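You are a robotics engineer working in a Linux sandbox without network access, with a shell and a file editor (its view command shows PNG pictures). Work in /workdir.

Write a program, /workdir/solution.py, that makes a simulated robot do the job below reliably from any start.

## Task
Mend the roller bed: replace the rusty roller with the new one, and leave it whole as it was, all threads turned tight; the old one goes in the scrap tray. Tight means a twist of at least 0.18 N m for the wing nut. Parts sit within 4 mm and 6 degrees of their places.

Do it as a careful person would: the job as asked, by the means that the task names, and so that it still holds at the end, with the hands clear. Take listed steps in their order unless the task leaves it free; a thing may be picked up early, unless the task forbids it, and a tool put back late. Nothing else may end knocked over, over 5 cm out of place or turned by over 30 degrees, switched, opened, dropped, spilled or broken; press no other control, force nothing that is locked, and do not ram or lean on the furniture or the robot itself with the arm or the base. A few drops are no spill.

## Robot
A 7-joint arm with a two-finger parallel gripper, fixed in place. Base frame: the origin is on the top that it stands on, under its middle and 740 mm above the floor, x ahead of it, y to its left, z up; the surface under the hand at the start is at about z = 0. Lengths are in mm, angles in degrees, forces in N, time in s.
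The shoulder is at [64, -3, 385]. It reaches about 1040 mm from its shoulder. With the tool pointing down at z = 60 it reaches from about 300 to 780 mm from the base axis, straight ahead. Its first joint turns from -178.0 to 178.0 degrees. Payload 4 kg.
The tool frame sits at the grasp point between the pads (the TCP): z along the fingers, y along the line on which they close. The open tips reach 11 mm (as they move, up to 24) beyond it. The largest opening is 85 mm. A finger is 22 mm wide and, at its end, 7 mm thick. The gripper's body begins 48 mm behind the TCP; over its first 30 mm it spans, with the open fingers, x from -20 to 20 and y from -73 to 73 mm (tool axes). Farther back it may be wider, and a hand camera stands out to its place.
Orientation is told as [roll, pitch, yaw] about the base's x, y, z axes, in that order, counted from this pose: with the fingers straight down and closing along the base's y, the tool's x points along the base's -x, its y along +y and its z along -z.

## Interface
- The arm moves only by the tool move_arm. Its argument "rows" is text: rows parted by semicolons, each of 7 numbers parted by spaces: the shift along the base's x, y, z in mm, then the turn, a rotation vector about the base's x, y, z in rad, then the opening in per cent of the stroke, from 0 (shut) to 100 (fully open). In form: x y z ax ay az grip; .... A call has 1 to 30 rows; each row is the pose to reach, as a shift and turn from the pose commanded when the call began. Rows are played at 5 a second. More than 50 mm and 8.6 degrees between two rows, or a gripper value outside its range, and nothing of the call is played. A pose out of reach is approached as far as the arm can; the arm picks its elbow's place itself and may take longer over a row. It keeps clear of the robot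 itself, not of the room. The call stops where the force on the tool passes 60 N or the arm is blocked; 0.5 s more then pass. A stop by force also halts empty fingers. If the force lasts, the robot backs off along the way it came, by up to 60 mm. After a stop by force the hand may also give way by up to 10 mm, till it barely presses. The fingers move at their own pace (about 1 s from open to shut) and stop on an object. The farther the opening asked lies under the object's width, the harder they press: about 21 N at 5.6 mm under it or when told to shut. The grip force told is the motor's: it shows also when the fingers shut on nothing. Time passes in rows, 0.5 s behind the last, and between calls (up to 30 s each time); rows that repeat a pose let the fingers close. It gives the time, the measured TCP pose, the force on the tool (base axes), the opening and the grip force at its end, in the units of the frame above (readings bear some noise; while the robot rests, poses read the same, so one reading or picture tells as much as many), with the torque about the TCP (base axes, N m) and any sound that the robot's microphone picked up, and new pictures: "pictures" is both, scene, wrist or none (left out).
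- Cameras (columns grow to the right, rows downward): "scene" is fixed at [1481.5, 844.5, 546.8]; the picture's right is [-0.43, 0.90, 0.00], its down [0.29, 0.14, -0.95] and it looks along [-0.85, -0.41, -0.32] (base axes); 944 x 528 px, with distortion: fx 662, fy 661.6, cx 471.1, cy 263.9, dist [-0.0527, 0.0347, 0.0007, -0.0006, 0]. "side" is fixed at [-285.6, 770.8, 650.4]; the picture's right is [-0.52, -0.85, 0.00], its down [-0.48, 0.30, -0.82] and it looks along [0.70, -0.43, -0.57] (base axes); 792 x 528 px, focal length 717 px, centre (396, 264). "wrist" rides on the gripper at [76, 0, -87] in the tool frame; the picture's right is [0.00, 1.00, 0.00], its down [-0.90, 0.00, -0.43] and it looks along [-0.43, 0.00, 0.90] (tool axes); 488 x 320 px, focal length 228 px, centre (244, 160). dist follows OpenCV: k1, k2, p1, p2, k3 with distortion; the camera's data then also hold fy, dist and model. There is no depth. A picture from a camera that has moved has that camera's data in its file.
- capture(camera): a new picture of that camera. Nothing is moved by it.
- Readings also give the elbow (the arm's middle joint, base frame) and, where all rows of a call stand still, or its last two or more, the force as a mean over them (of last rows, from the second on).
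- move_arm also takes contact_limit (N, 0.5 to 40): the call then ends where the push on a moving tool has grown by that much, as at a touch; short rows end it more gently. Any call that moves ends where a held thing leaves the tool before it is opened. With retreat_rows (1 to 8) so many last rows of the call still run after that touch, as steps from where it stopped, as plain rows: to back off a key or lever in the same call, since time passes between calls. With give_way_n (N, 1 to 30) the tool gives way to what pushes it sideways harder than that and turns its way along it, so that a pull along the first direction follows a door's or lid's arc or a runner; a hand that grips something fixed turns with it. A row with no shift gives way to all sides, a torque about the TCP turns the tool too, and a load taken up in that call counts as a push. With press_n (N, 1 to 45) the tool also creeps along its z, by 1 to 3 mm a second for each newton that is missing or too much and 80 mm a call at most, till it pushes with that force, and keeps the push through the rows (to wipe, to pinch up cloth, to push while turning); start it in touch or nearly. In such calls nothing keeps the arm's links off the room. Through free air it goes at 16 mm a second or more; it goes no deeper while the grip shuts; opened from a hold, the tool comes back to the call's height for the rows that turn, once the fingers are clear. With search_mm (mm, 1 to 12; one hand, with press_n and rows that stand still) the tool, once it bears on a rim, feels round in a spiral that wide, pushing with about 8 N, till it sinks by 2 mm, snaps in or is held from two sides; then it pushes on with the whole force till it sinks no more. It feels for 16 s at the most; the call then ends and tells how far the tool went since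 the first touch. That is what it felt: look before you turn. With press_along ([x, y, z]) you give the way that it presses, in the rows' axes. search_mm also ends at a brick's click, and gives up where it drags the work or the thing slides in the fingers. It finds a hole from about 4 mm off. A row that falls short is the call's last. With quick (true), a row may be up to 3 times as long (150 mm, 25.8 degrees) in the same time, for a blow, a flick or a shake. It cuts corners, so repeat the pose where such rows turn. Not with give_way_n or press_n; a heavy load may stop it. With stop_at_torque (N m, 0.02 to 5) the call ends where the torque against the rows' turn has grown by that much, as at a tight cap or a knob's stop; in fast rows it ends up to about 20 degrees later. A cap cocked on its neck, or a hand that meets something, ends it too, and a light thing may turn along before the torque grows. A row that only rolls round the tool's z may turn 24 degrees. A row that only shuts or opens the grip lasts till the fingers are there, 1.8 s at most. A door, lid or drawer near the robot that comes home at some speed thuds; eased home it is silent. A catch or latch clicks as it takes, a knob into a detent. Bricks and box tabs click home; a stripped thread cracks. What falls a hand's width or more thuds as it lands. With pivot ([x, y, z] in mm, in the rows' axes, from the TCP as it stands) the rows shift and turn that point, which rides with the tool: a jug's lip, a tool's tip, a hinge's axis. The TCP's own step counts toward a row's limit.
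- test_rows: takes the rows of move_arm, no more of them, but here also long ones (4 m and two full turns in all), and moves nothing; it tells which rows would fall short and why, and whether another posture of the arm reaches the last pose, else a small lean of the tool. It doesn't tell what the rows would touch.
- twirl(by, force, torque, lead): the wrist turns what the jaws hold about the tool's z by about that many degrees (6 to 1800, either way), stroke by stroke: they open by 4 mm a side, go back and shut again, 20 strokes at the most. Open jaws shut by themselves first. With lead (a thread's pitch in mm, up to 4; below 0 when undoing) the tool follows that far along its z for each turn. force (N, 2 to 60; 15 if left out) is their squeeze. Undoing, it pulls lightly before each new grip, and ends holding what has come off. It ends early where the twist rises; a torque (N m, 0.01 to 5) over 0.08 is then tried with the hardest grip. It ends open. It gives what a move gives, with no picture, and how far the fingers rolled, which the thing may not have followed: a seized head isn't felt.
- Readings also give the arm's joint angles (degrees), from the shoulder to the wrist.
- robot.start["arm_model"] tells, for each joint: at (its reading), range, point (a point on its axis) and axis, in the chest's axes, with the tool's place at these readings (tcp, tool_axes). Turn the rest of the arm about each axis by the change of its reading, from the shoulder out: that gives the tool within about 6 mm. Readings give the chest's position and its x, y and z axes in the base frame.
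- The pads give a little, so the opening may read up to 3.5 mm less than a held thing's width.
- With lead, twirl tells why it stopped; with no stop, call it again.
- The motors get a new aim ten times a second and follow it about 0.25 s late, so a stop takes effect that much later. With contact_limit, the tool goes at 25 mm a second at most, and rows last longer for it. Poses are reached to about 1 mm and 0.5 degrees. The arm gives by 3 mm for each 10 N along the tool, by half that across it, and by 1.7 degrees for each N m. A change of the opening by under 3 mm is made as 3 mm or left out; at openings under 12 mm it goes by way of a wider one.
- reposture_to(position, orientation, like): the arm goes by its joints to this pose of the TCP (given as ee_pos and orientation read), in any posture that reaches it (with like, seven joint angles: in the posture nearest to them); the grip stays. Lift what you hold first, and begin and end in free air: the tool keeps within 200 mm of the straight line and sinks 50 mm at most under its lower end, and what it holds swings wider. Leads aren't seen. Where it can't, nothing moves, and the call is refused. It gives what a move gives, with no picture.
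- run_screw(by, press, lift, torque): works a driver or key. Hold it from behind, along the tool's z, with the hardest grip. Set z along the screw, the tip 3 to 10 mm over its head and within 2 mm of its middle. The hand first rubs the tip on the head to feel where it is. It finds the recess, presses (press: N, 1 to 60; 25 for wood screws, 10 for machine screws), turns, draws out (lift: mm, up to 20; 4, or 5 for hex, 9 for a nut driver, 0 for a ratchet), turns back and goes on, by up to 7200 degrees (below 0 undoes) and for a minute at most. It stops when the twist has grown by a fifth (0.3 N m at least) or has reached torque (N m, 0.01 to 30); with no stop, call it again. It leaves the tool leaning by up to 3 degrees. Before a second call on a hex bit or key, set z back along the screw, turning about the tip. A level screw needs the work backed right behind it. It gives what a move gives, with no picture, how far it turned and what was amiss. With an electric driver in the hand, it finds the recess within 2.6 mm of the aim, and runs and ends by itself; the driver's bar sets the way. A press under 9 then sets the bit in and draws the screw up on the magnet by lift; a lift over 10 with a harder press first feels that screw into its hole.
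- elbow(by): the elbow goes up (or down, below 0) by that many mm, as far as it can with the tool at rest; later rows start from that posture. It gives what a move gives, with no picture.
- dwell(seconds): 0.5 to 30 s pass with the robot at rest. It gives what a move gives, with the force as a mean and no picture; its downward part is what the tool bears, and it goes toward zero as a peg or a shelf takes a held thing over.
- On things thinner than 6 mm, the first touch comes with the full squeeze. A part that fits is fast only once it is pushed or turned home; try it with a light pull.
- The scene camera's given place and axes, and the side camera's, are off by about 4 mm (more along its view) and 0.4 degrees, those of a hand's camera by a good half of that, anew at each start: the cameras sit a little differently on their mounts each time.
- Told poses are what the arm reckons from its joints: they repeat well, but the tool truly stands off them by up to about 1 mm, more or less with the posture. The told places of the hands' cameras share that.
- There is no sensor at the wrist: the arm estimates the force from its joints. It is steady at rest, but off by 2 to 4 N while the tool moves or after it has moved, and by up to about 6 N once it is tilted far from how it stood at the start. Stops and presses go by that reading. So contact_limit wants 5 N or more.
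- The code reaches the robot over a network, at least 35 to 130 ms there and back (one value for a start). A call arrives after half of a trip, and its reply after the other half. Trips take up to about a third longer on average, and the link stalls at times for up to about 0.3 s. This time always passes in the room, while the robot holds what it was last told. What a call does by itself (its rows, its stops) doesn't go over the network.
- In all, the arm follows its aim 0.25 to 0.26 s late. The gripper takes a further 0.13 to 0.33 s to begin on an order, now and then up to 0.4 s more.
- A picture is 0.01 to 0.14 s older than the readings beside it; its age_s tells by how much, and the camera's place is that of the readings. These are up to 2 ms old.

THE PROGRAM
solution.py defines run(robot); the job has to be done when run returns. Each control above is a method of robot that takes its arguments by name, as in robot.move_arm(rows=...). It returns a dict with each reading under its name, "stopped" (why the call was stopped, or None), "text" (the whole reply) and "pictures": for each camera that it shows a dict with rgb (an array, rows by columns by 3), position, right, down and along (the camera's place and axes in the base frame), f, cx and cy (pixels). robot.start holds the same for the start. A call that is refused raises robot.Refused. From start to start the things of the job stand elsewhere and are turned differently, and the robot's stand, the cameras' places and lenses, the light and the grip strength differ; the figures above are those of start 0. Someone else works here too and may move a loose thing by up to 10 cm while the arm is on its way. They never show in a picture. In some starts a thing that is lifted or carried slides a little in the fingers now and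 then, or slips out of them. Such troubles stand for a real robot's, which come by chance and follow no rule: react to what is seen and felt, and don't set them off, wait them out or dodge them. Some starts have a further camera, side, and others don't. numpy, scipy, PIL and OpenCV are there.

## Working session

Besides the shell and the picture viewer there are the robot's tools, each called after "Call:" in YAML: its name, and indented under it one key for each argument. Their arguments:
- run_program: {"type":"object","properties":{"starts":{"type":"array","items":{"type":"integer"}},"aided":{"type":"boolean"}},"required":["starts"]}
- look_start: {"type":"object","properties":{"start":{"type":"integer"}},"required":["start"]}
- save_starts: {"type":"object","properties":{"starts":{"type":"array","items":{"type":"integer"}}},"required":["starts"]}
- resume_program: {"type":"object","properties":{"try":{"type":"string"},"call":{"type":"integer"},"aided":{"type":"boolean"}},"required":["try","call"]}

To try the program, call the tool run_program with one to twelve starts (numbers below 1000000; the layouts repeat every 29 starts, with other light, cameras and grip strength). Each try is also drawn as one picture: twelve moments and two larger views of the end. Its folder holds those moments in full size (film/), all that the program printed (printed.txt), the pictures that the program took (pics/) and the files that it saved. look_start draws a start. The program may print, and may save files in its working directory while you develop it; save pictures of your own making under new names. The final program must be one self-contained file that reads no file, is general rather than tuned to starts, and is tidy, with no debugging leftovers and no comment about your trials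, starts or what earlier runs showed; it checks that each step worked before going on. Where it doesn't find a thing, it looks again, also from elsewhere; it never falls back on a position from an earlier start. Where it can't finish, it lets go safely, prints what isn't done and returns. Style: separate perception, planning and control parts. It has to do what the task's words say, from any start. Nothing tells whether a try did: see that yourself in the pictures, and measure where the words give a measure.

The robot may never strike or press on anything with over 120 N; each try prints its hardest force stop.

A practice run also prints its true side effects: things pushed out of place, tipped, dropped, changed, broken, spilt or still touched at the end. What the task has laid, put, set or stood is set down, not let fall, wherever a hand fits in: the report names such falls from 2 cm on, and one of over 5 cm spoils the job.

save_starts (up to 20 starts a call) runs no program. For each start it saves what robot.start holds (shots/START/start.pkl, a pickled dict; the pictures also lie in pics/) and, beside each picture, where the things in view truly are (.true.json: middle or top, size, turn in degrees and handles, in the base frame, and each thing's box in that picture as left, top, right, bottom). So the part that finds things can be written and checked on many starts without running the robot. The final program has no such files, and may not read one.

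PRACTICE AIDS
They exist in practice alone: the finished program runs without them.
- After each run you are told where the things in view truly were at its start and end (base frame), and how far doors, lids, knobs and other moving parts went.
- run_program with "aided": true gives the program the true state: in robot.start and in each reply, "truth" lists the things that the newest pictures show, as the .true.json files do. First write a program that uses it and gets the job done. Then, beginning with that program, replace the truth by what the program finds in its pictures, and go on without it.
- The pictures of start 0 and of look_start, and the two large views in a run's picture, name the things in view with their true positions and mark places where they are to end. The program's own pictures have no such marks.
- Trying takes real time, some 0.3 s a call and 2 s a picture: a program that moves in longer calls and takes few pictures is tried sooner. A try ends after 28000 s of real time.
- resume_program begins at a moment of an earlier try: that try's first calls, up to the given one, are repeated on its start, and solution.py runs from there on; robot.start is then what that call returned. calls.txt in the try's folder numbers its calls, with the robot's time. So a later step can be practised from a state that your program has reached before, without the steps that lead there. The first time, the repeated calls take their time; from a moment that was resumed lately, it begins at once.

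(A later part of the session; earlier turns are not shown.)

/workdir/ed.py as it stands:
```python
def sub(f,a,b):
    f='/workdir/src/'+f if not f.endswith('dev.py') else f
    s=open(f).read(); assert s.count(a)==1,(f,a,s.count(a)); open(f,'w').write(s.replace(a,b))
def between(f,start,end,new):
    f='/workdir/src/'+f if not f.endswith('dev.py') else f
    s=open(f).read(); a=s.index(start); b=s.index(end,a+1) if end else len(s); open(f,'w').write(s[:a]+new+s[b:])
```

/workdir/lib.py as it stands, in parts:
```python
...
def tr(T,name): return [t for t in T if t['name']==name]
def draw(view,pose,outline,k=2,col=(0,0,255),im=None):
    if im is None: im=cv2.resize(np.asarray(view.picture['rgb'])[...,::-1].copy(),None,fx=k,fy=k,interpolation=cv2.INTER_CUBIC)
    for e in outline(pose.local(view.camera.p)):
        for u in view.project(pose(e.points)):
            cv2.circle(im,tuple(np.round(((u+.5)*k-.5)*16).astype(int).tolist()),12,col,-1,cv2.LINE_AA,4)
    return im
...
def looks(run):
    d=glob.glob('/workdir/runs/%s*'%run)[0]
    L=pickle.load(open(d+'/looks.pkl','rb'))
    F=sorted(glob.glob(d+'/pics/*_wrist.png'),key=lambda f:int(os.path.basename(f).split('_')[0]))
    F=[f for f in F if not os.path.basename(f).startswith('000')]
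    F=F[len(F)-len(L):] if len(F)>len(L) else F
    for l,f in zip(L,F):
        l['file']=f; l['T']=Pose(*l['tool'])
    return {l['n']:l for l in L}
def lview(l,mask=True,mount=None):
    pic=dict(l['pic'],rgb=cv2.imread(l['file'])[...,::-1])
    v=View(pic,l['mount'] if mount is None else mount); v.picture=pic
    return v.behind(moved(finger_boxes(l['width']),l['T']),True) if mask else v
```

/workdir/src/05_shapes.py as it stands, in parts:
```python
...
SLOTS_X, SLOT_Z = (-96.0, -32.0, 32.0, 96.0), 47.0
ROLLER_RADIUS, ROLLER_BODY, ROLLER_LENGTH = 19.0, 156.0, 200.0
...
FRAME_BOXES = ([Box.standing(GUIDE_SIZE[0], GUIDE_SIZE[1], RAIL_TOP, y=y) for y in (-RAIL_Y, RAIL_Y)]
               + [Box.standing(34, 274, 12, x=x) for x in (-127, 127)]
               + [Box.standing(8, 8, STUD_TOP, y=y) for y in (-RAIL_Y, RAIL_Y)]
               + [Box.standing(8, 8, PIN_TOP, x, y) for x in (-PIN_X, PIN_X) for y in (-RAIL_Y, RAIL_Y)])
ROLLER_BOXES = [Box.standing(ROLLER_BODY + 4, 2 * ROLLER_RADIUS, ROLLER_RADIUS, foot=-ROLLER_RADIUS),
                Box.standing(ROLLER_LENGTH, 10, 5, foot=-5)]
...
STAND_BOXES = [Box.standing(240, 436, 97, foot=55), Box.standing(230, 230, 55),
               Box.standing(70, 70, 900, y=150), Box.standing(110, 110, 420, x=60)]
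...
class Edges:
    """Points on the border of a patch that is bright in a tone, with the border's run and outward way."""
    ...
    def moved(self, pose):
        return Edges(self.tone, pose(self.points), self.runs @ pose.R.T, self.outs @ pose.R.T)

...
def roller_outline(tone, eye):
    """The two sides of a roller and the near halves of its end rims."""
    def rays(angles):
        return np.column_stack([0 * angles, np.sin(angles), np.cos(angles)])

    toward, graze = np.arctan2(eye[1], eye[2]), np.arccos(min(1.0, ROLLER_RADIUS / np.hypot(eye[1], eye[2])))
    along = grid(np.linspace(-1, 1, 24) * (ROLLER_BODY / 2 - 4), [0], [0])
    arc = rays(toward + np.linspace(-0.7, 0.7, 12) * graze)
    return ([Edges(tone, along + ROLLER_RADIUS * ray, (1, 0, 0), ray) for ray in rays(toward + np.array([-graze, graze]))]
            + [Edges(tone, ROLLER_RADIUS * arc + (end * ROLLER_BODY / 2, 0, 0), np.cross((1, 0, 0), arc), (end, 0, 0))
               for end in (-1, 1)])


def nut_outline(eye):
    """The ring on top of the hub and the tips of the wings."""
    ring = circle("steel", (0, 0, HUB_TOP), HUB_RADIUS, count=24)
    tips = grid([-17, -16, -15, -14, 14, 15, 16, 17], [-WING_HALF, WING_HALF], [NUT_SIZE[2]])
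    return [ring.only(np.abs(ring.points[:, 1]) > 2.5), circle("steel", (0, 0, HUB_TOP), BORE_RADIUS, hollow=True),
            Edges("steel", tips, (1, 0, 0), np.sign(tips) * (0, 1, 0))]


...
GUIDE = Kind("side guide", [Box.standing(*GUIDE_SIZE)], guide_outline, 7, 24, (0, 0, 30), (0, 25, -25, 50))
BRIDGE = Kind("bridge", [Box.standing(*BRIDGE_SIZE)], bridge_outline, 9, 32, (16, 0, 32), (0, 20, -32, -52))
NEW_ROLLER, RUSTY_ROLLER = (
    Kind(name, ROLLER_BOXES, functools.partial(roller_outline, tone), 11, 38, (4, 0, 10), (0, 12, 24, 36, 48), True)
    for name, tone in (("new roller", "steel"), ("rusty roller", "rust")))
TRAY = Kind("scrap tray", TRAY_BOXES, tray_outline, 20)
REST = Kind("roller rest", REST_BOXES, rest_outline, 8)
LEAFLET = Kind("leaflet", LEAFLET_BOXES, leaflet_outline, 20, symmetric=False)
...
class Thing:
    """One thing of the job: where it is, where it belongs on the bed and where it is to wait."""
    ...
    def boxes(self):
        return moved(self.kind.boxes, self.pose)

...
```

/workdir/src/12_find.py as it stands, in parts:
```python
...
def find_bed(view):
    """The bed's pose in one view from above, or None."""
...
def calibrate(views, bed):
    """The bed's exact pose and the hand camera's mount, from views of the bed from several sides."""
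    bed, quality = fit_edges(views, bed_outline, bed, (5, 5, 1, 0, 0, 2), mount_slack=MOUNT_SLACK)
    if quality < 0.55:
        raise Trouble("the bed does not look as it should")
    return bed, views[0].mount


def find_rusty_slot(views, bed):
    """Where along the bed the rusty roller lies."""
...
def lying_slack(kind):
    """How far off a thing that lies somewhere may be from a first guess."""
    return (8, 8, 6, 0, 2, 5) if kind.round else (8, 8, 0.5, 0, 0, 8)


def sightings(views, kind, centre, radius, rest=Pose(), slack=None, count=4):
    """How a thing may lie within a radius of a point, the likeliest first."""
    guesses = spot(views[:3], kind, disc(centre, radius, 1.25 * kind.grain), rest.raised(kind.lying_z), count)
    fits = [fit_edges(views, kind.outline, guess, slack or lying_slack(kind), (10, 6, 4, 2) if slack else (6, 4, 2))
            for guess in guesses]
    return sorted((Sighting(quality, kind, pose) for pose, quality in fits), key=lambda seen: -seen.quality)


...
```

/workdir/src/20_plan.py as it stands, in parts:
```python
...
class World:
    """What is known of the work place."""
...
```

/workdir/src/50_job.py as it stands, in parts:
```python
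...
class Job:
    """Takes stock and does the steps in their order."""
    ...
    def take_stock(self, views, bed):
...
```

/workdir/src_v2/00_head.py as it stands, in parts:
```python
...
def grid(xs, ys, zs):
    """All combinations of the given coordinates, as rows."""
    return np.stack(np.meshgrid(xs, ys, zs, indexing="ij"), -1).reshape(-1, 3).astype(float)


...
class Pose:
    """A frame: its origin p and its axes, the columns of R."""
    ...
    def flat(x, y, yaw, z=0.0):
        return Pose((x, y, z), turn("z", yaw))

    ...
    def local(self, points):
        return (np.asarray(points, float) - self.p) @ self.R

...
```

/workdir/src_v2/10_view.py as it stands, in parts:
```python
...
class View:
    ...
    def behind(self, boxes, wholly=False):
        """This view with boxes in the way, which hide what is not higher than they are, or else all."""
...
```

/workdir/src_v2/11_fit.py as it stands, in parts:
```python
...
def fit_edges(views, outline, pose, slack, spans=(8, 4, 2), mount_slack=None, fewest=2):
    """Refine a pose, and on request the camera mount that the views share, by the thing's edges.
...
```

View /workdir/v/a.png

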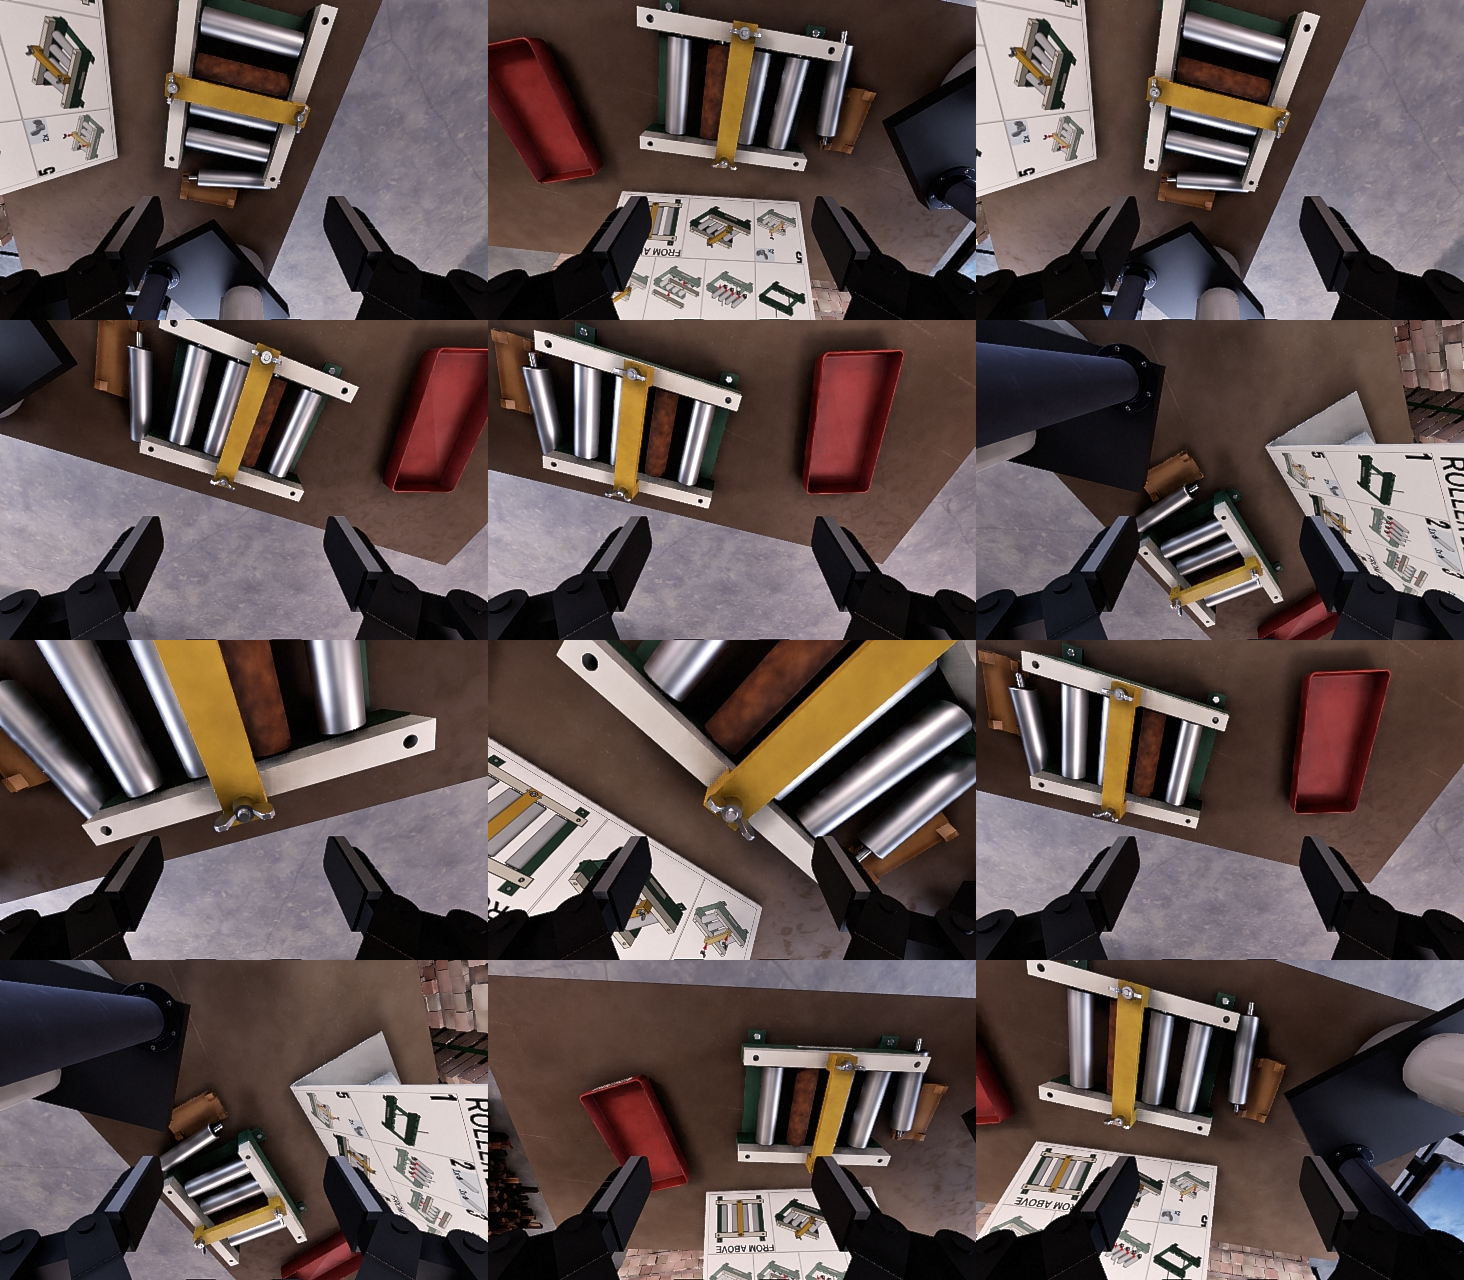

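```bash
cd /workdir && cat > t35.py <<'EOF'
import sys
from lib import *
np.set_printoptions(precision=1,suppress=True,linewidth=200)
L=looks(sys.argv[1]); ns=sorted(L)
vs=[lview(L[n]) for n in ns[1:4]]
bed=find_bed(vs[1]); bed,m=calibrate(vs,bed)
slot=find_rusty_slot(vs,bed)
known=STAND_BOXES+moved(FRAME_BOXES,bed)+[b for x in SLOTS_X for b in moved(ROLLER_BOXES,bed@Pose.flat(x,0,90,47))]+[b for y in(-95,95) for b in moved(GUIDE.boxes,bed@Pose((0,y,54)))]+moved(BRIDGE.boxes,bed@Pose.flat(0,0,90,82))
V=[v.behind(known) for v in vs]
t=tr(L[ns[2]]['truth'],'new roller')[0]; print(t, bed.local(t['centre']))
for s in sightings(V,NEW_ROLLER,bed.p,460,count=8): print(round(s.quality,2),s.pose.p,round(s.pose.yaw),round(s.pose.tilt,1))
P=Pose.flat(*t['centre'][:2],t['yaw']+90,t['centre'][2])
for sl in (lying_slack(NEW_ROLLER),(8,8,6,0,5,5)):
    p,q=fit_edges(V,NEW_ROLLER.outline,P,sl,(6,4,2)); print('from truth',q,p.p,p.yaw,p.tilt)
ims=[draw(v,p,NEW_ROLLER.outline) for v in vs]
for im,v in zip(ims,V): im[cv2.resize((v.cover>22).astype(np.uint8),None,fx=2,fy=2)>0]//=2
cv2.imwrite('v/a.png',np.vstack([np.hstack(ims[:2]),np.hstack([ims[2],ims[2]*0])]))
EOF
python3 t35.py 040_start49
```

```text
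{'name': 'new roller', 'centre': [197.0, 253.0, 22.0], 'size': [38.0, 200.0, 38.0], 'yaw': 54.0, 'tilt': 13, 'foot_top_z': [-5.0, 49.0]} [-181.4  -30.4   21.7]
0.66 [197.8 253.   20.9] 143 0.9
0.52 [ 43.  496.8  13.8] 49 0.2
0.45 [121.9 588.8  14.4] 49 0.1
0.39 [132.2 669.5  21.1] 130 1.5
0.38 [ 98.9 561.9  14.4] 49 0.0
0.38 [-36.  464.   18.8] 158 0.5
0.32 [182.  266.1  23.1] 144 0.2
0.26 [162.2 280.2  23. ] 145 0.2
from truth 0.6677380952380954 [198.  253.2  21.5] 143.4710139362331 0.9553002656244894
from truth 0.6629761904761906 [198.1 253.5  21.9] 142.86998913796782 2.191774569945616
```

Call:
save_starts:
  starts: [60,61,62,63,64,65,66,67,68,69,70,71,72,73,74,75,76,77,78,79]

```text
shots/60: start.pkl, pics/000_scene.true.json, pics/000_wrist.true.json, pics/000_side.true.json
shots/61: start.pkl, pics/000_scene.true.json, pics/000_wrist.true.json, pics/000_side.true.json
shots/62: start.pkl, pics/000_scene.true.json, pics/000_wrist.true.json, pics/000_side.true.json
shots/63: start.pkl, pics/000_scene.true.json, pics/000_wrist.true.json, pics/000_side.true.json
shots/64: start.pkl, pics/000_scene.true.json, pics/000_wrist.true.json, pics/000_side.true.json
shots/65: start.pkl, pics/000_scene.true.json, pics/000_wrist.true.json, pics/000_side.true.json
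shots/66: start.pkl, pics/000_scene.true.json, pics/000_wrist.true.json, pics/000_side.true.json
shots/67: start.pkl, pics/000_scene.true.json, pics/000_wrist.true.json, pics/000_side.true.json
shots/68: start.pkl, pics/000_scene.true.json, pics/000_wrist.true.json, pics/000_side.true.json
shots/69: start.pkl, pics/000_scene.true.json, pics/000_wrist.true.json, pics/000_side.true.json
shots/70: start.pkl, pics/000_scene.true.json, pics/000_wrist.true.json, pics/000_side.true.json
shots/71: start.pkl, pics/000_scene.true.json, pics/000_wrist.true.json, pics/000_side.true.json
shots/72: start.pkl, pics/000_scene.true.json, pics/000_wrist.true.json, pics/000_side.true.json
shots/73: start.pkl, pics/000_scene.true.json, pics/000_wrist.true.json, pics/000_side.true.json
shots/74: start.pkl, pics/000_scene.true.json, pics/000_wrist.true.json, pics/000_side.true.json
shots/75: start.pkl, pics/000_scene.true.json, pics/000_wrist.true.json, pics/000_side.true.json
shots/76: start.pkl, pics/000_scene.true.json, pics/000_wrist.true.json, pics/000_side.true.json
shots/77: start.pkl, pics/000_scene.true.json, pics/000_wrist.true.json, pics/000_side.true.json
shots/78: start.pkl, pics/000_scene.true.json, pics/000_wrist.true.json, pics/000_side.true.json
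shots/79: start.pkl, pics/000_scene.true.json, pics/000_wrist.true.json, pics/000_side.true.json
```

View /workdir/v/a.png

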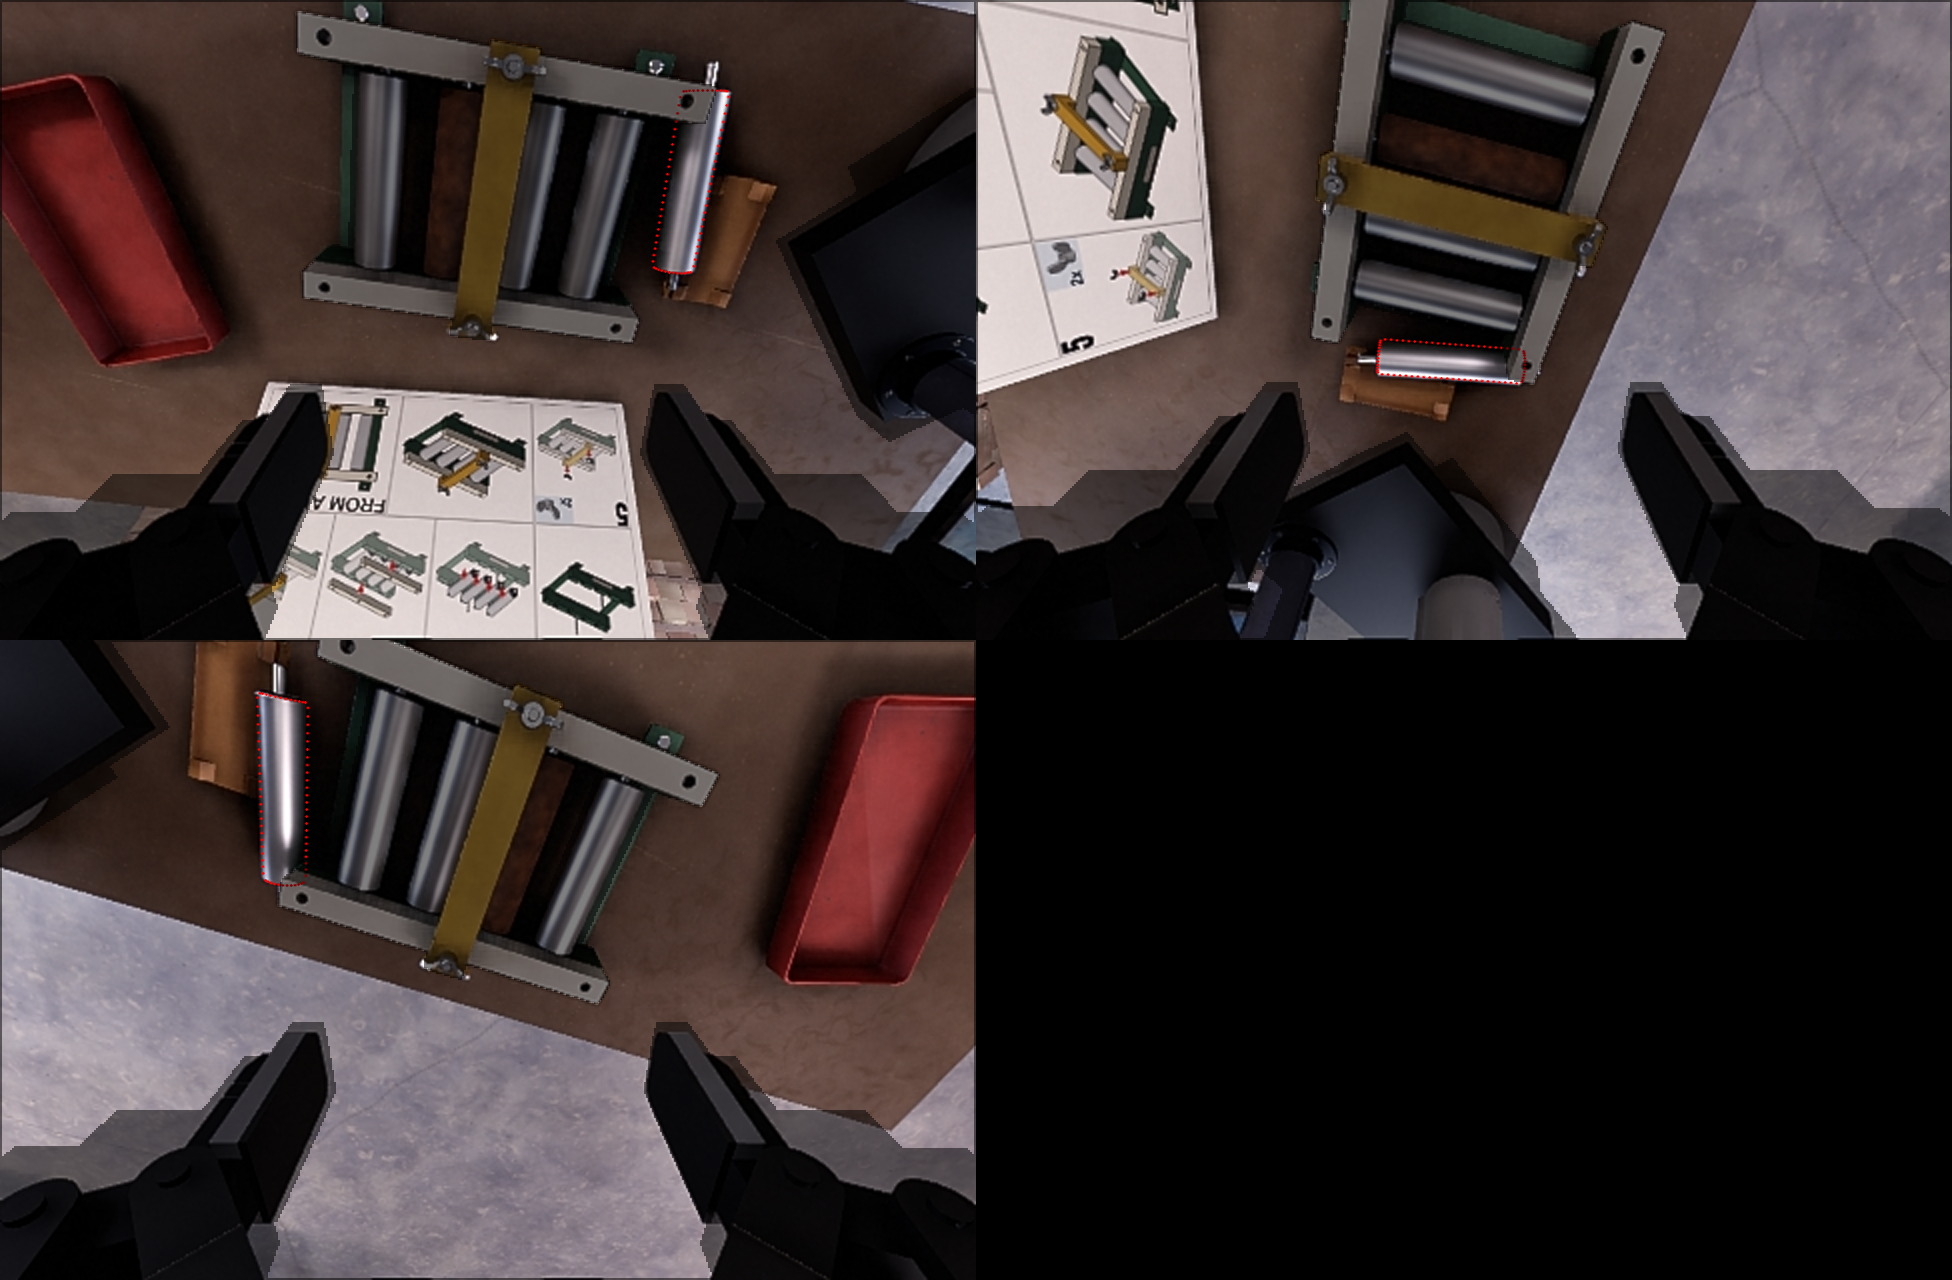

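```bash
cd /workdir && grep -n -A60 "> fit bridge" runs/040_start56/log.txt | cut -c1-170 | awk 'NR<=48'
```

```text
158:> fit bridge #332
159-  > take bridge #332
160-    still_there #341 False q0.19 [119.5 353.2   0. ][ 0.  0. 60.] ERR [29.5 47.2  0. ] yaw 0.0 tilt 0
161-    ! Lost('the bridge is not where it should be')
162-  ! Lost('the bridge is not where it should be')
163-> back_off  #341
164-> locate bridge #342
165-  =  [ 90.2 304.6   0.3][ 0.   0.  60.1] ERR [ 0.2 -1.4  0.3] yaw 0.1 tilt 0
166:> fit bridge #353
167-  > take bridge #353
168-    still_there #361 True q1.00 [ 90.3 304.4   0.4][ 0.   0.  60.1] ERR [ 0.3 -1.6  0.4] yaw 0.1 tilt 0
169-    still_there #364 True q1.00 [ 90.4 304.4   0. ][ 0.   0.  60.1] ERR [ 0.4 -1.6  0. ] yaw 0.1 tilt 0
170-    inspect #366 True q1.00 [-15.9   1.1  32.3][-0.   0.1 -0. ] ERR [ 0.4 -0.7  0.1] yaw -0.0 tilt 0
171-    > lift  #366
172-      inspect #368 False q0.20 [-15.9   1.1  32.3][-0.   0.1 -0. ] ERR [-1.1 -5.2  6.5] yaw -0.0 tilt 28
173-  > insert  #369
174-    inspect #372 True q0.70 [-3.3  0.9 38. ][  0.1 -27.5  -0.6] ERR [ 0.2  0.6 -0.8] yaw -0.8 tilt 30
175-    #374 t639 [355.5 421.1 154.2] F [-1.0, 0.8, -1.8] Tz 0.02 w 32.0 stopped in row 1: the force on the tool changed by as much as was asked; the commanded pose now l
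176-    inspect #375 False q0.27 [-3.3  0.9 38. ][  0.1 -27.5  -0.6] ERR [ 4.2 -2.4  2.7] yaw -0.3 tilt 30
177-    inspect #377 False q0.27 [-3.3  0.9 38. ][  0.1 -27.5  -0.6] ERR [ 4.2 -2.1  2.2] yaw -0.3 tilt 29
178-    #379 t645 [351.2 425.3 142.2] F [-1.2, -1.3, -2.5] Tz 0.16 w 32.0 stopped in row 2: the force on the tool changed by as much as was asked; the commanded pose now 
179-    SHORT #380 [351.1 425.2 142.2][-179.7   27.4  135.4] t: 646.1 | ee_pos: [351.1, 425.2, 142.2] | orientation: [-0.3, -27.4, -44.6] | force: [-1.0, -1.4, -2.6] | me
180-    inspect #380 False q0.31 [-3.3  0.9 38. ][  0.1 -27.5  -0.6] ERR [ 3.2 -1.7  3. ] yaw -0.3 tilt 21
181-    inspect #382 False q0.30 [-3.3  0.9 38. ][  0.1 -27.5  -0.6] ERR [ 3.2 -2.3  2.3] yaw -0.3 tilt 21
182-    SHORT #383 [351.7 423.  148.8][179.9  26.3 135.6] t: 650.2 | ee_pos: [351.7, 423.0, 148.8] | orientation: [0.1, -26.3, -44.4] | force: [-8.4, 5.9, 0.0] | wrist_to
183-    #384 t652 [351.  425.4 140.8] F [1.0, 0.5, -2.4] Tz -0.17 w 32.0 stopped in row 1: the force on the tool changed by as much as was asked; the commanded pose now l
184-    inspect #385 True q0.75 [ 2.5  0.7 36.2][  0.2 -45.2  -0.7] ERR [ 3.1 -1.3 -0.1] yaw -0.0 tilt 18
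185-    inspect #387 True q0.71 [ 3.3  0.5 35.9][  0.2 -45.4  -0.6] ERR [ 2.2 -1.2  0.5] yaw 0.0 tilt 18
186-    SHORT #388 [347.4 427.6 136.8][-179.6   44.3  136.3] t: 656.9 | ee_pos: [347.4, 427.6, 136.8] | orientation: [-0.4, -44.3, -43.7] | force: [-10.7, 7.2, -4.9] | wr
187-    #389 t658 [347.  428.6 129.2] F [0.8, -1.6, -1.6] Tz 0.18 w 32.0 stopped in row 2: the force on the tool changed by as much as was asked; the commanded pose now l
188-    inspect #390 True q0.72 [-5.7  0.5 36.9][  0.2 -44.2  -0.6] ERR [ 7.9 -6.9  7.4] yaw -0.6 tilt 8
189-    inspect #392 True q0.75 [-5.6  0.5 37. ][  0.2 -44.2  -0.6] ERR [ 7.8 -7.3  7. ] yaw -0.7 tilt 8
190-    #394 t664 [347.2 428.6 126.3] F [-1.5, -0.7, -1.6] Tz 0.2 w 32.0 stopped in row 2: the force on the tool changed by as much as was asked; the commanded pose now l
191-    inspect #395 False q0.67 [-5.6  0.5 37. ][  0.2 -44.2  -0.6] ERR [ 8.  -6.9  6.5] yaw -0.8 tilt 8
192-    inspect #397 True q0.73 [-5.5  0.5 37.1][  0.2 -44.2  -0.6] ERR [ 8.  -7.1  6.8] yaw -0.7 tilt 8
193-    #399 t670 [348.6 429.8 126.6] F [0.3, -0.2, -1.5] Tz -0.05 w 32.0 stopped in row 1: the force on the tool changed by as much as was asked; the commanded pose now 
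194-    inspect #400 True q0.77 [-7.9  0.4 34.1][  0.2 -42.6  -0.7] ERR [ 6.7 -6.3 10.1] yaw -0.8 tilt 8
195-    inspect #402 True q0.86 [-2.4  0.4 29.1][  0.2 -42.8  -0.6] ERR [ 1.3 -1.  10.1] yaw -0.7 tilt 9
196-    SHORT #403 [348.  428.7 132.3][179.8  43.6 136.4] t: 674.6 | ee_pos: [348.0, 428.7, 132.3] | orientation: [0.2, -43.6, -43.6] | force: [-7.3, 6.1, -1.2] | wrist_t
197-    #404 t676 [348.3 429.  127.1] F [0.2, 0.4, -1.0] Tz -0.1 w 32.0 stopped in row 1: the force on the tool changed by as much as was asked; the commanded pose now li
198-    inspect #405 False q0.44 [-2.4  0.4 29.1][  0.2 -42.8  -0.6] ERR [ 2.2 -1.6  9.6] yaw -0.0 tilt 8
199-    inspect #407 False q0.19 [-2.4  0.4 29.1][  0.2 -42.8  -0.6] ERR [ 2.4 -1.5 10.3] yaw -0.0 tilt 8
200-    SHORT #408 [348.9 428.9 131.6][179.1  42.  135.7] t: 680.9 | ee_pos: [348.9, 428.9, 131.6] | orientation: [0.9, -42.0, -44.3] | force: [-12.1, 11.5, -2.0] | wrist
201-    #409 t682 [348.9 428.8 128.7] F [-1.1, -2.1, -2.2] Tz 0.33 w 32.0 stopped in row 1: the force on the tool changed by as much as was asked; the commanded pose now 
202-    inspect #410 False q0.53 [-2.4  0.4 29.1][  0.2 -42.8  -0.6] ERR [ 2.4 -1.8  9.5] yaw -0.6 tilt 8
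203-    inspect #412 False q0.45 [-2.4  0.4 29.1][  0.2 -42.8  -0.6] ERR [ 2.7 -2.1 10. ] yaw -0.6 tilt 8
204-    SHORT #413 [348.5 427.8 132.4][-179.9   41.7  136.5] t: 687.1 | ee_pos: [348.5, 427.8, 132.4] | orientation: [-0.1, -41.7, -43.5] | force: [-8.7, 10.6, -2.2] | wr
205-    #414 t688 [348.9 428.4 130.1] F [-0.5, -1.5, -1.7] Tz 0.14 w 32.0 stopped in row 1: the force on the tool changed by as much as was asked; the commanded pose now 
```

```bash
cd /workdir && sed -n '367,381p' runs/040_start56/all.txt | sed 's/stopped in row/STOP/' | cut -c1-215; grep -n -A16 "> park  #4[0-9][0-9]" runs/040_start56/log.txt | cut -c1-200 | head -30
```

```text
#366 t623.4 [ 98.4 318.6  32.5][180.   -0.2  60. ] aim [ 98.3 318.3  32.4][180.    0.   60.1] F [0.8, -1.7, 1.0] T [0.56, -0.14, -0.08] w 31.6 [ 83.  50.  -0. 130. -16.  -0.  -7.] 
#367 t628.1 [ 98.  319.3 137.2][180.   -0.1  60. ] aim [ 98.3 318.3  32.4][180.    0.   60.1] F [1.4, 0.5, -2.9] T [0.18, 0.08, -0.19] w 32.0 [ 89.  31.   8. 130. -13.  19. -10.] 
#368 t628.9 [ 97.9 319.1 136.8][180.   -0.1  60. ] aim [ 98.3 318.3 135.4][180.    0.   60.1] F [1.7, 1.2, -2.6] T [0.18, 0.06, -0.2] w 32.0 [ 89.  31.   8. 130. -13.  19. -10.] 
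#369 t630.8 [ 98.1 318.5 151.2][-179.9   -0.5   60. ] aim [ 98.3 318.3 135.4][180.    0.   60.1] F [2.2, 2.7, -4.9] T [0.21, 0.21, -0.3] w 32.0 [ 91.  29.  11. 130. -14.  22.  -9.] 
#370 t631.6 [ 97.9 318.2 169. ][180.    0.   60.1] aim [ 98.3 318.3 150.4][180.    0.   60.1] F [1.2, -0.9, -1.7] T [0.3, 0.01, -0.17] w 32.0 [ 93.  26.  12. 129. -12.  26. -10.] 
#371 t634.5 [358.4 415.9 169.1][-179.5   -1.1  135.1] aim [ 98.2 318.3 168.9][180.    0.   60.1] F [-7.2, 2.0, -0.7] T [0.35, 0.17, -0.32] w 32.0 [ 47.  43. -11.  90.   9.  47.  74.] 
#372 t635.3 [358.8 416.1 169. ][-179.5   -1.1  135.1] aim [362.4 412.9 168.9][-179.9   -0.3  135.1] F [-7.1, 2.7, -0.6] T [0.29, 0.17, -0.31] w 32.0 [ 47.  43. -11.  90.   9.  47.  74.] 
#373 t637.3 [354.9 419.1 164.5][-179.6   26.2  135.5] aim [362.4 412.9 168.9][-179.9   -0.3  135.1] F [-8.2, 3.1, -4.1] T [0.84, 0.51, -0.01] w 32.0 [71. 50.  4. 83. 24. 61. 53.] 
#374 t639.0 [355.5 421.1 154.2][-179.7   27.5  135.5] aim [359.9 415.6 165.6][-179.9   27.5  135.7] F [-1.0, 0.8, -1.8] T [0.36, 0.16, 0.02] w 32.0 [73. 52.  6. 82. 24. 60. 52.] STOP 1: the force on the tool changed
#375 t639.8 [355.2 420.4 154. ][-179.7   27.1  135.4] aim [359.9 415.6 154.2][-179.9   27.5  135.7] F [-0.6, -0.9, -3.8] T [0.44, 0.12, 0.12] w 32.0 [72. 51.  6. 82. 24. 60. 53.] 
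#376 t641.2 [355.3 420.8 158.8][-179.7   27.3  135.3] aim [359.9 415.6 154.2][-179.9   27.5  135.7] F [1.1, -1.0, -2.1] T [0.4, 0.24, -0.08] w 32.0 [72. 51.  6. 82. 24. 61. 53.] 
#377 t642.0 [355.1 420.7 158.4][-179.7   27.3  135.4] aim [359.9 415.6 158.2][-179.9   27.5  135.7] F [1.2, -1.0, -2.1] T [0.4, 0.25, -0.08] w 32.0 [73. 51.  6. 82. 24. 61. 53.] 
#378 t643.5 [355.2 420.7 158.4][-179.7   27.3  135.4] aim [359.9 415.6 158.2][-179.9   27.5  135.7] F [1.1, -1.0, -2.2] T [0.4, 0.25, -0.08] w 32.0 [73. 51.  6. 82. 24. 61. 53.] 
#379 t645.3 [351.2 425.3 142.2][-179.7   27.4  135.4] aim [359.9 415.6 157.9][-179.9   27.5  135.7] F [-1.2, -1.3, -2.5] T [0.45, 0.01, 0.16] w 32.0 [73. 53.  6. 82. 24. 60. 51.] STOP 2: the force on the tool change
#380 t646.1 [351.1 425.2 142.2][-179.7   27.4  135.4] aim [359.9 415.6 142.2][-179.9   27.5  135.7] F [-1.0, -1.4, -2.6] T [0.46, 0.01, 0.18] w 32.0 [73. 53.  6. 82. 24. 60. 52.] 
222:> park  #433
223-  ! Trouble('the bridge could not be set down')
224:> park  #433
225-  ! Trouble('the bridge could not be set down')
226-#434 t717 [352.  427.6 125.9] F [-0.8, -0.1, -0.6] Tz 0.12 w 32.0 stopped in row 2: the force on the tool changed by as much as was asked; the commanded pose now lies on the ro 
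227-> back_off  #434
```

```bash
cd /workdir && grep "SHORT #380" runs/040_start56/log.txt; sed -n 369,380p runs/040_start56/calls.txt; python3 - <<'EOF'
from lib import *
L=looks('040_start56')
for n in (368,372,375,377,380,382): print(n,L[n]['T'].p,[(t['centre'],t['tilt']) for t in L[n]['truth'] if t['name'] in('gauge bridge',)])
ims=[cv2.imread(L[n]['file']) for n in (364,368,372,375,380,385)]
cv2.imwrite('v/a.png',np.vstack([np.hstack(ims[:3]),np.hstack(ims[3:])]))
EOF
```

```text
    SHORT #380 [351.1 425.2 142.2][-179.7   27.4  135.4] t: 646.1 | ee_pos: [351.1, 425.2, 142.2] | orientation: [-0.3, -27.4, -44.6] | force: [-1.0, -1.4, -2.6] | mean force: [-1.11, -1.26, -2.28] | wrist_torque: [0.46, 0.01, 0.18] | gripper_width: 32.0 | grip_force: 37.8 | joint angles: [73.0, 53.0, 5.6, 81.8, 23.7, 59.6, 51.5] | elbow: [163.1, 320.1, 637.9] | joints allow a turn about the tool's z of: [290.0, -140.0] | chest position: [0.1, -0.0, 384.9] | chest axes: [[1.0, 0.0, 0.0], [0.0, 1.
369 630.8 s move_arm
370 631.6 s move_arm
371 634.5 s move_arm
372 635.3 s move_arm
373 637.3 s move_arm
374 639.0 s move_arm
375 639.8 s move_arm
376 641.2 s move_arm
377 642.0 s move_arm
378 643.5 s move_arm
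379 645.3 s move_arm
380 646.1 s move_arm
368 [ 97.9 319.1 136.8] [([92.0, 310.0, 113.0], 28)]
372 [358.8 416.1 169. ] [([366.0, 409.0, 145.0], 30)]
375 [355.2 420.4 154. ] [([366.0, 409.0, 134.0], 30)]
377 [355.1 420.7 158.4] [([366.0, 409.0, 139.0], 29)]
380 [351.1 425.2 142.2] [([363.0, 413.0, 122.0], 21)]
382 [351.1 424.6 146.5] [([363.0, 413.0, 127.0], 21)]
```

View /workdir/v/a.png

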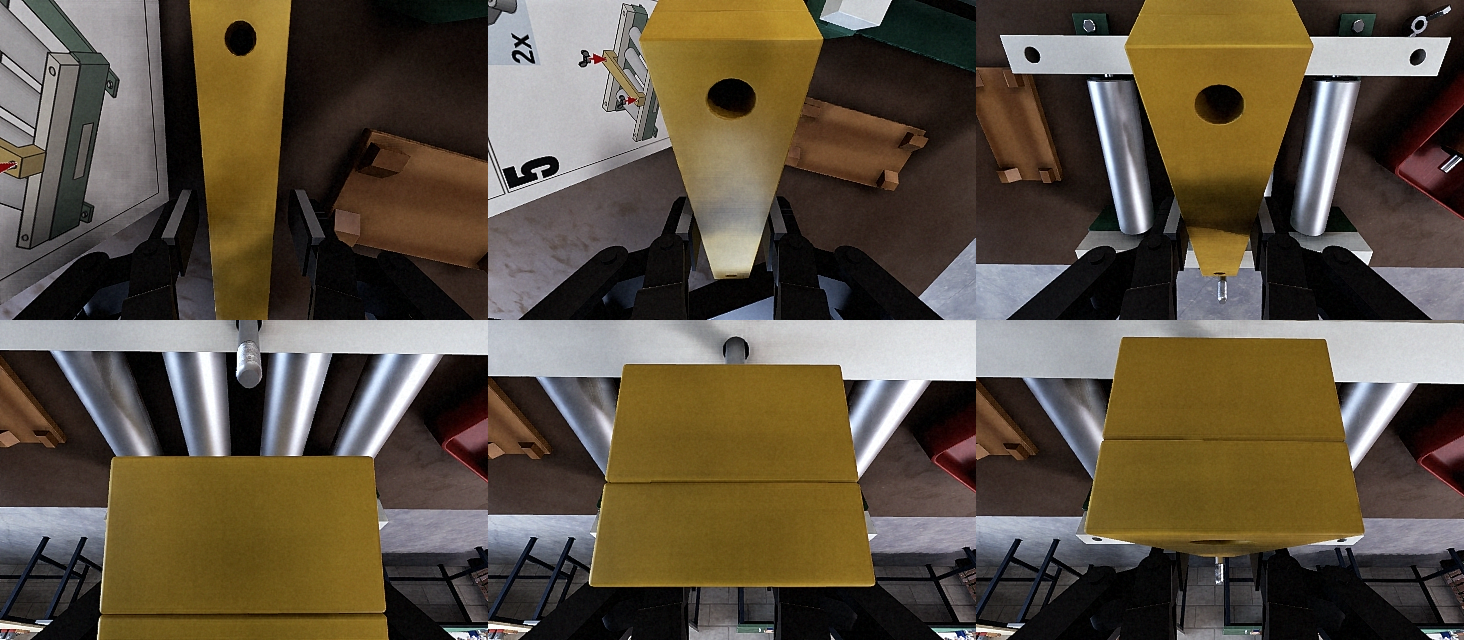

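```bash
cd /workdir && cat > t36.py <<'EOF'
import sys
from lib import *
import lib
runs=sorted(os.path.basename(d) for p in sys.argv[2:] for d in glob.glob('runs/%s_start*'%p))
seenstarts=set(); R=[]
for r in runs:
    s=int(r.split('start')[1])
    if s not in seenstarts: seenstarts.add(s); R.append(r)
for run in R[int(sys.argv[1])::2]:
    L=looks(run+'/'); ns=sorted(L)
    if len(ns)<6: continue
    job=Job.__new__(Job); job.world=World(); job.overview=lambda *a:None
    T=[t for n in ns[:8] for t in (L[n]['truth'] or [])]
    high=[n for n in ns[1:4]]
    vs=[lview(L[n],mount=np.zeros(6)) for n in high]
    bed=find_bed(vs[1]); bed,m=calibrate(vs,bed)
    out=[]
    def fab(views,kind,needed):
        known=job.world.boxes()
        S=sightings([v.behind(known) for v in views],kind,bed.p,560 if kind is TRAY else 460)
        name={'scrap tray':'bed scrap'}.get(kind.name,kind.name); t=tr(T,name)
        c=np.array(t[0].get('centre') or t[0]['top'])[:2] if t else bed((-232,20,0))[:2] if kind is REST else None
        if kind is REST and min(np.linalg.norm(s.pose.p[:2]-c) for s in S)>40: c=bed((232,-20,0))[:2]
        ctr=lambda s:(s.pose((0,96.5,0)) if kind is LEAFLET else s.pose.p)[:2]
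        good=[s for s in S if c is not None and np.linalg.norm(ctr(s)-c)<(12 if kind is not LEAFLET else 30)]
        bad=[s for s in S if not any(s is g for g in good)]
        out.append('%s %.2f/%.2f'%(kind.name[:4],max([s.quality for s in good]+[0]),max([s.quality for s in bad]+[0])))
        return Thing(kind,good[0].pose) if good else (Thing(kind,S[0].pose) if needed else None)
    job.find_around_bed=fab
    job.take_stock(vs,bed)
    print(run[4:],*out,flush=True)
EOF
(python3 t36.py 0 026 028 033 038 039 040 > v/o0.txt &  python3 t36.py 1 026 028 033 038 039 040 > v/o1.txt; wait); sort -V v/o0.txt v/o1.txt
```

```text
Traceback (most recent call last):
  File "/workdir/t36.py", line 10, in <module>
    L=looks(run+'/'); ns=sorted(L)
  File "/workdir/lib.py", line 31, in looks
    L=pickle.load(open(d+'/looks.pkl','rb'))
                  ~~~~^^^^^^^^^^^^^^^^^^^^^
NotADirectoryError: [Errno 20] Not a directory: '/workdir/runs/026_start0/log.txt/looks.pkl'
Traceback (most recent call last):
  File "/workdir/t36.py", line 10, in <module>
    L=looks(run+'/'); ns=sorted(L)
  File "/workdir/lib.py", line 31, in looks
    L=pickle.load(open(d+'/looks.pkl','rb'))
                  ~~~~^^^^^^^^^^^^^^^^^^^^^
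NotADirectoryError: [Errno 20] Not a directory: '/workdir/runs/026_start1/log.txt/looks.pkl'
```

```bash
cd /workdir && sed -i "s#d=glob.glob('/workdir/runs/%s\*'%run)\[0\]#d=sorted(glob.glob('/workdir/runs/%s*'%run))[0]#" lib.py && sed -i "s#looks(run+'/')#looks(run)#" t36.py
(python3 t36.py 0 026 028 033 038 039 040 > v/o0.txt &  python3 t36.py 1 026 028 033 038 039 040 > v/o1.txt; wait); sort -V v/o0.txt v/o1.txt
```

```text
start0 leaf 0.98/0.50 scra 0.98/0.44 new  0.98/0.40 roll 1.00/0.21
start1 leaf 0.89/0.50 scra 1.00/0.55 new  0.83/0.44 roll 0.98/0.25
start6 leaf 1.00/0.67 scra 1.00/0.42 new  0.90/0.26 roll 0.99/0.25
start7 leaf 1.00/0.61 scra 1.00/0.57 new  0.92/0.37 roll 0.94/0.07
start8 leaf 0.97/0.51 scra 1.00/0.00 new  0.89/0.45 roll 0.99/1.00
start10 leaf 0.98/0.42 scra 1.00/0.45 new  0.97/0.21 roll 0.99/0.74
start11 leaf 1.00/0.67 scra 1.00/0.29 new  0.91/0.46 roll 0.95/0.20
start12 leaf 1.00/0.55 scra 1.00/0.36 new  0.93/0.40 roll 0.95/0.72
start13 leaf 0.97/0.75 scra 1.00/0.27 new  0.87/0.46 roll 0.97/0.14
start14 leaf 1.00/0.50 scra 1.00/0.47 new  0.80/0.30 roll 0.92/0.50
start15 leaf 0.99/0.60 scra 1.00/0.55 new  0.74/0.34 roll 0.98/0.75
start26 leaf 1.00/0.60 scra 1.00/0.27 new  0.79/0.39 roll 0.94/0.66
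start27 leaf 1.00/0.76 scra 1.00/0.56 new  0.86/0.50 roll 0.95/0.75
start28 leaf 0.99/0.62 scra 0.99/0.56 new  0.97/0.54 roll 1.00/0.19
start31 leaf 0.96/0.45 scra 1.00/0.49 new  0.98/0.47 roll 0.99/0.14
start32 leaf 1.00/0.50 scra 1.00/0.36 new  0.93/0.40 roll 1.00/0.27
start33 leaf 0.99/0.42 scra 0.99/1.00 new  0.95/0.42 roll 0.98/0.27
start41 leaf 1.00/0.52 scra 0.99/0.34 new  0.89/0.48 roll 0.99/0.71
start42 leaf 1.00/0.60 scra 0.90/0.00 new  0.84/0.44 roll 0.84/0.20
start43 leaf 0.99/0.60 scra 1.00/0.27 new  0.80/0.26 roll 0.97/0.23
start44 leaf 1.00/0.60 scra 1.00/0.53 new  0.85/0.39 roll 0.97/0.76
start45 leaf 0.97/0.45 scra 1.00/0.41 new  0.83/0.26 roll 0.99/0.19
start46 leaf 0.98/0.67 scra 1.00/0.33 new  0.88/0.34 roll 0.96/0.24
start47 leaf 1.00/0.64 scra 0.99/0.66 new  1.00/0.52 roll 0.98/0.57
start48 leaf 0.99/0.67 scra 1.00/0.55 new  0.91/0.54 roll 0.98/0.12
start49 leaf 1.00/0.51 scra 1.00/0.50 new  0.67/0.32 roll 0.94/0.64
start50 leaf 0.98/0.58 scra 0.99/0.49 new  0.97/0.49 roll 0.98/0.60
start51 leaf 0.99/0.42 scra 1.00/0.38 new  0.99/0.38 roll 1.00/0.20
start52 leaf 0.98/0.65 scra 1.00/0.09 new  0.82/0.45 roll 0.95/0.73
start53 leaf 1.00/0.57 scra 1.00/0.50 new  0.85/0.55 roll 0.97/0.72
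start55 leaf 1.00/0.44 scra 1.00/0.28 new  0.82/0.44 roll 0.97/0.66
start56 leaf 1.00/0.64 scra 1.00/0.56 new  0.81/0.47 roll 0.95/0.71
start57 leaf 0.99/0.62 scra 0.98/0.48 new  0.95/0.35 roll 0.99/0.11
start58 leaf 0.99/0.50 scra 0.97/0.45 new  0.93/0.31 roll 0.00/0.14
start59 leaf 0.91/0.54 scra 1.00/0.39 new  0.91/0.29 roll 0.96/0.22
```

```bash
cd /workdir && python3 - <<'EOF'
from ed import *
between('05_shapes.py','    along = grid(np.linspace(-1, 1, 24)','def nut_outline','''    sides = np.repeat(rays(toward + np.array([-graze, graze])), 24, 0)
    along = np.tile(grid(np.linspace(-1, 1, 24) * (ROLLER_BODY / 2 - 4), [0], [0]), (2, 1))
    arc = rays(toward + np.linspace(-0.7, 0.7, 12) * graze)
    return ([Edges(tone, along + ROLLER_RADIUS * sides, (1, 0, 0), sides)]
            + [Edges(tone, ROLLER_RADIUS * arc + (end * ROLLER_BODY / 2, 0, 0), np.cross((1, 0, 0), arc), (end, 0, 0))
               for end in (-1, 1)])


''')
EOF
(python3 t36.py 0 026 028 033 038 039 040 > v/o0.txt &  python3 t36.py 1 026 028 033 038 039 040 > v/o1.txt; wait); sort -V v/o0.txt v/o1.txt | awk '{printf "%s:%s ", substr($1,6),$7}'
```

```text
0:0.98/0.33 1:0.87/0.34 6:0.92/0.20 7:0.94/0.37 8:0.90/0.39 10:0.98/0.23 11:0.93/0.35 12:0.95/0.42 13:0.88/0.35 14:0.83/0.24 15:0.80/0.42 26:0.83/0.40 27:0.87/0.38 28:0.97/0.46 31:0.98/0.42 32:0.93/0.33 33:0.95/0.45 41:0.91/0.48 42:0.85/0.34 43:0.85/0.21 44:0.89/0.46 45:0.78/0.25 46:0.89/0.29 47:1.00/0.40 48:0.90/0.43 49:0.75/0.27 50:0.97/0.45 51:0.99/0.41 52:0.88/0.36 53:0.90/0.49 55:0.84/0.36 56:0.85/0.39 57:0.95/0.39 58:0.92/0.32 59:0.93/0.22 
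```

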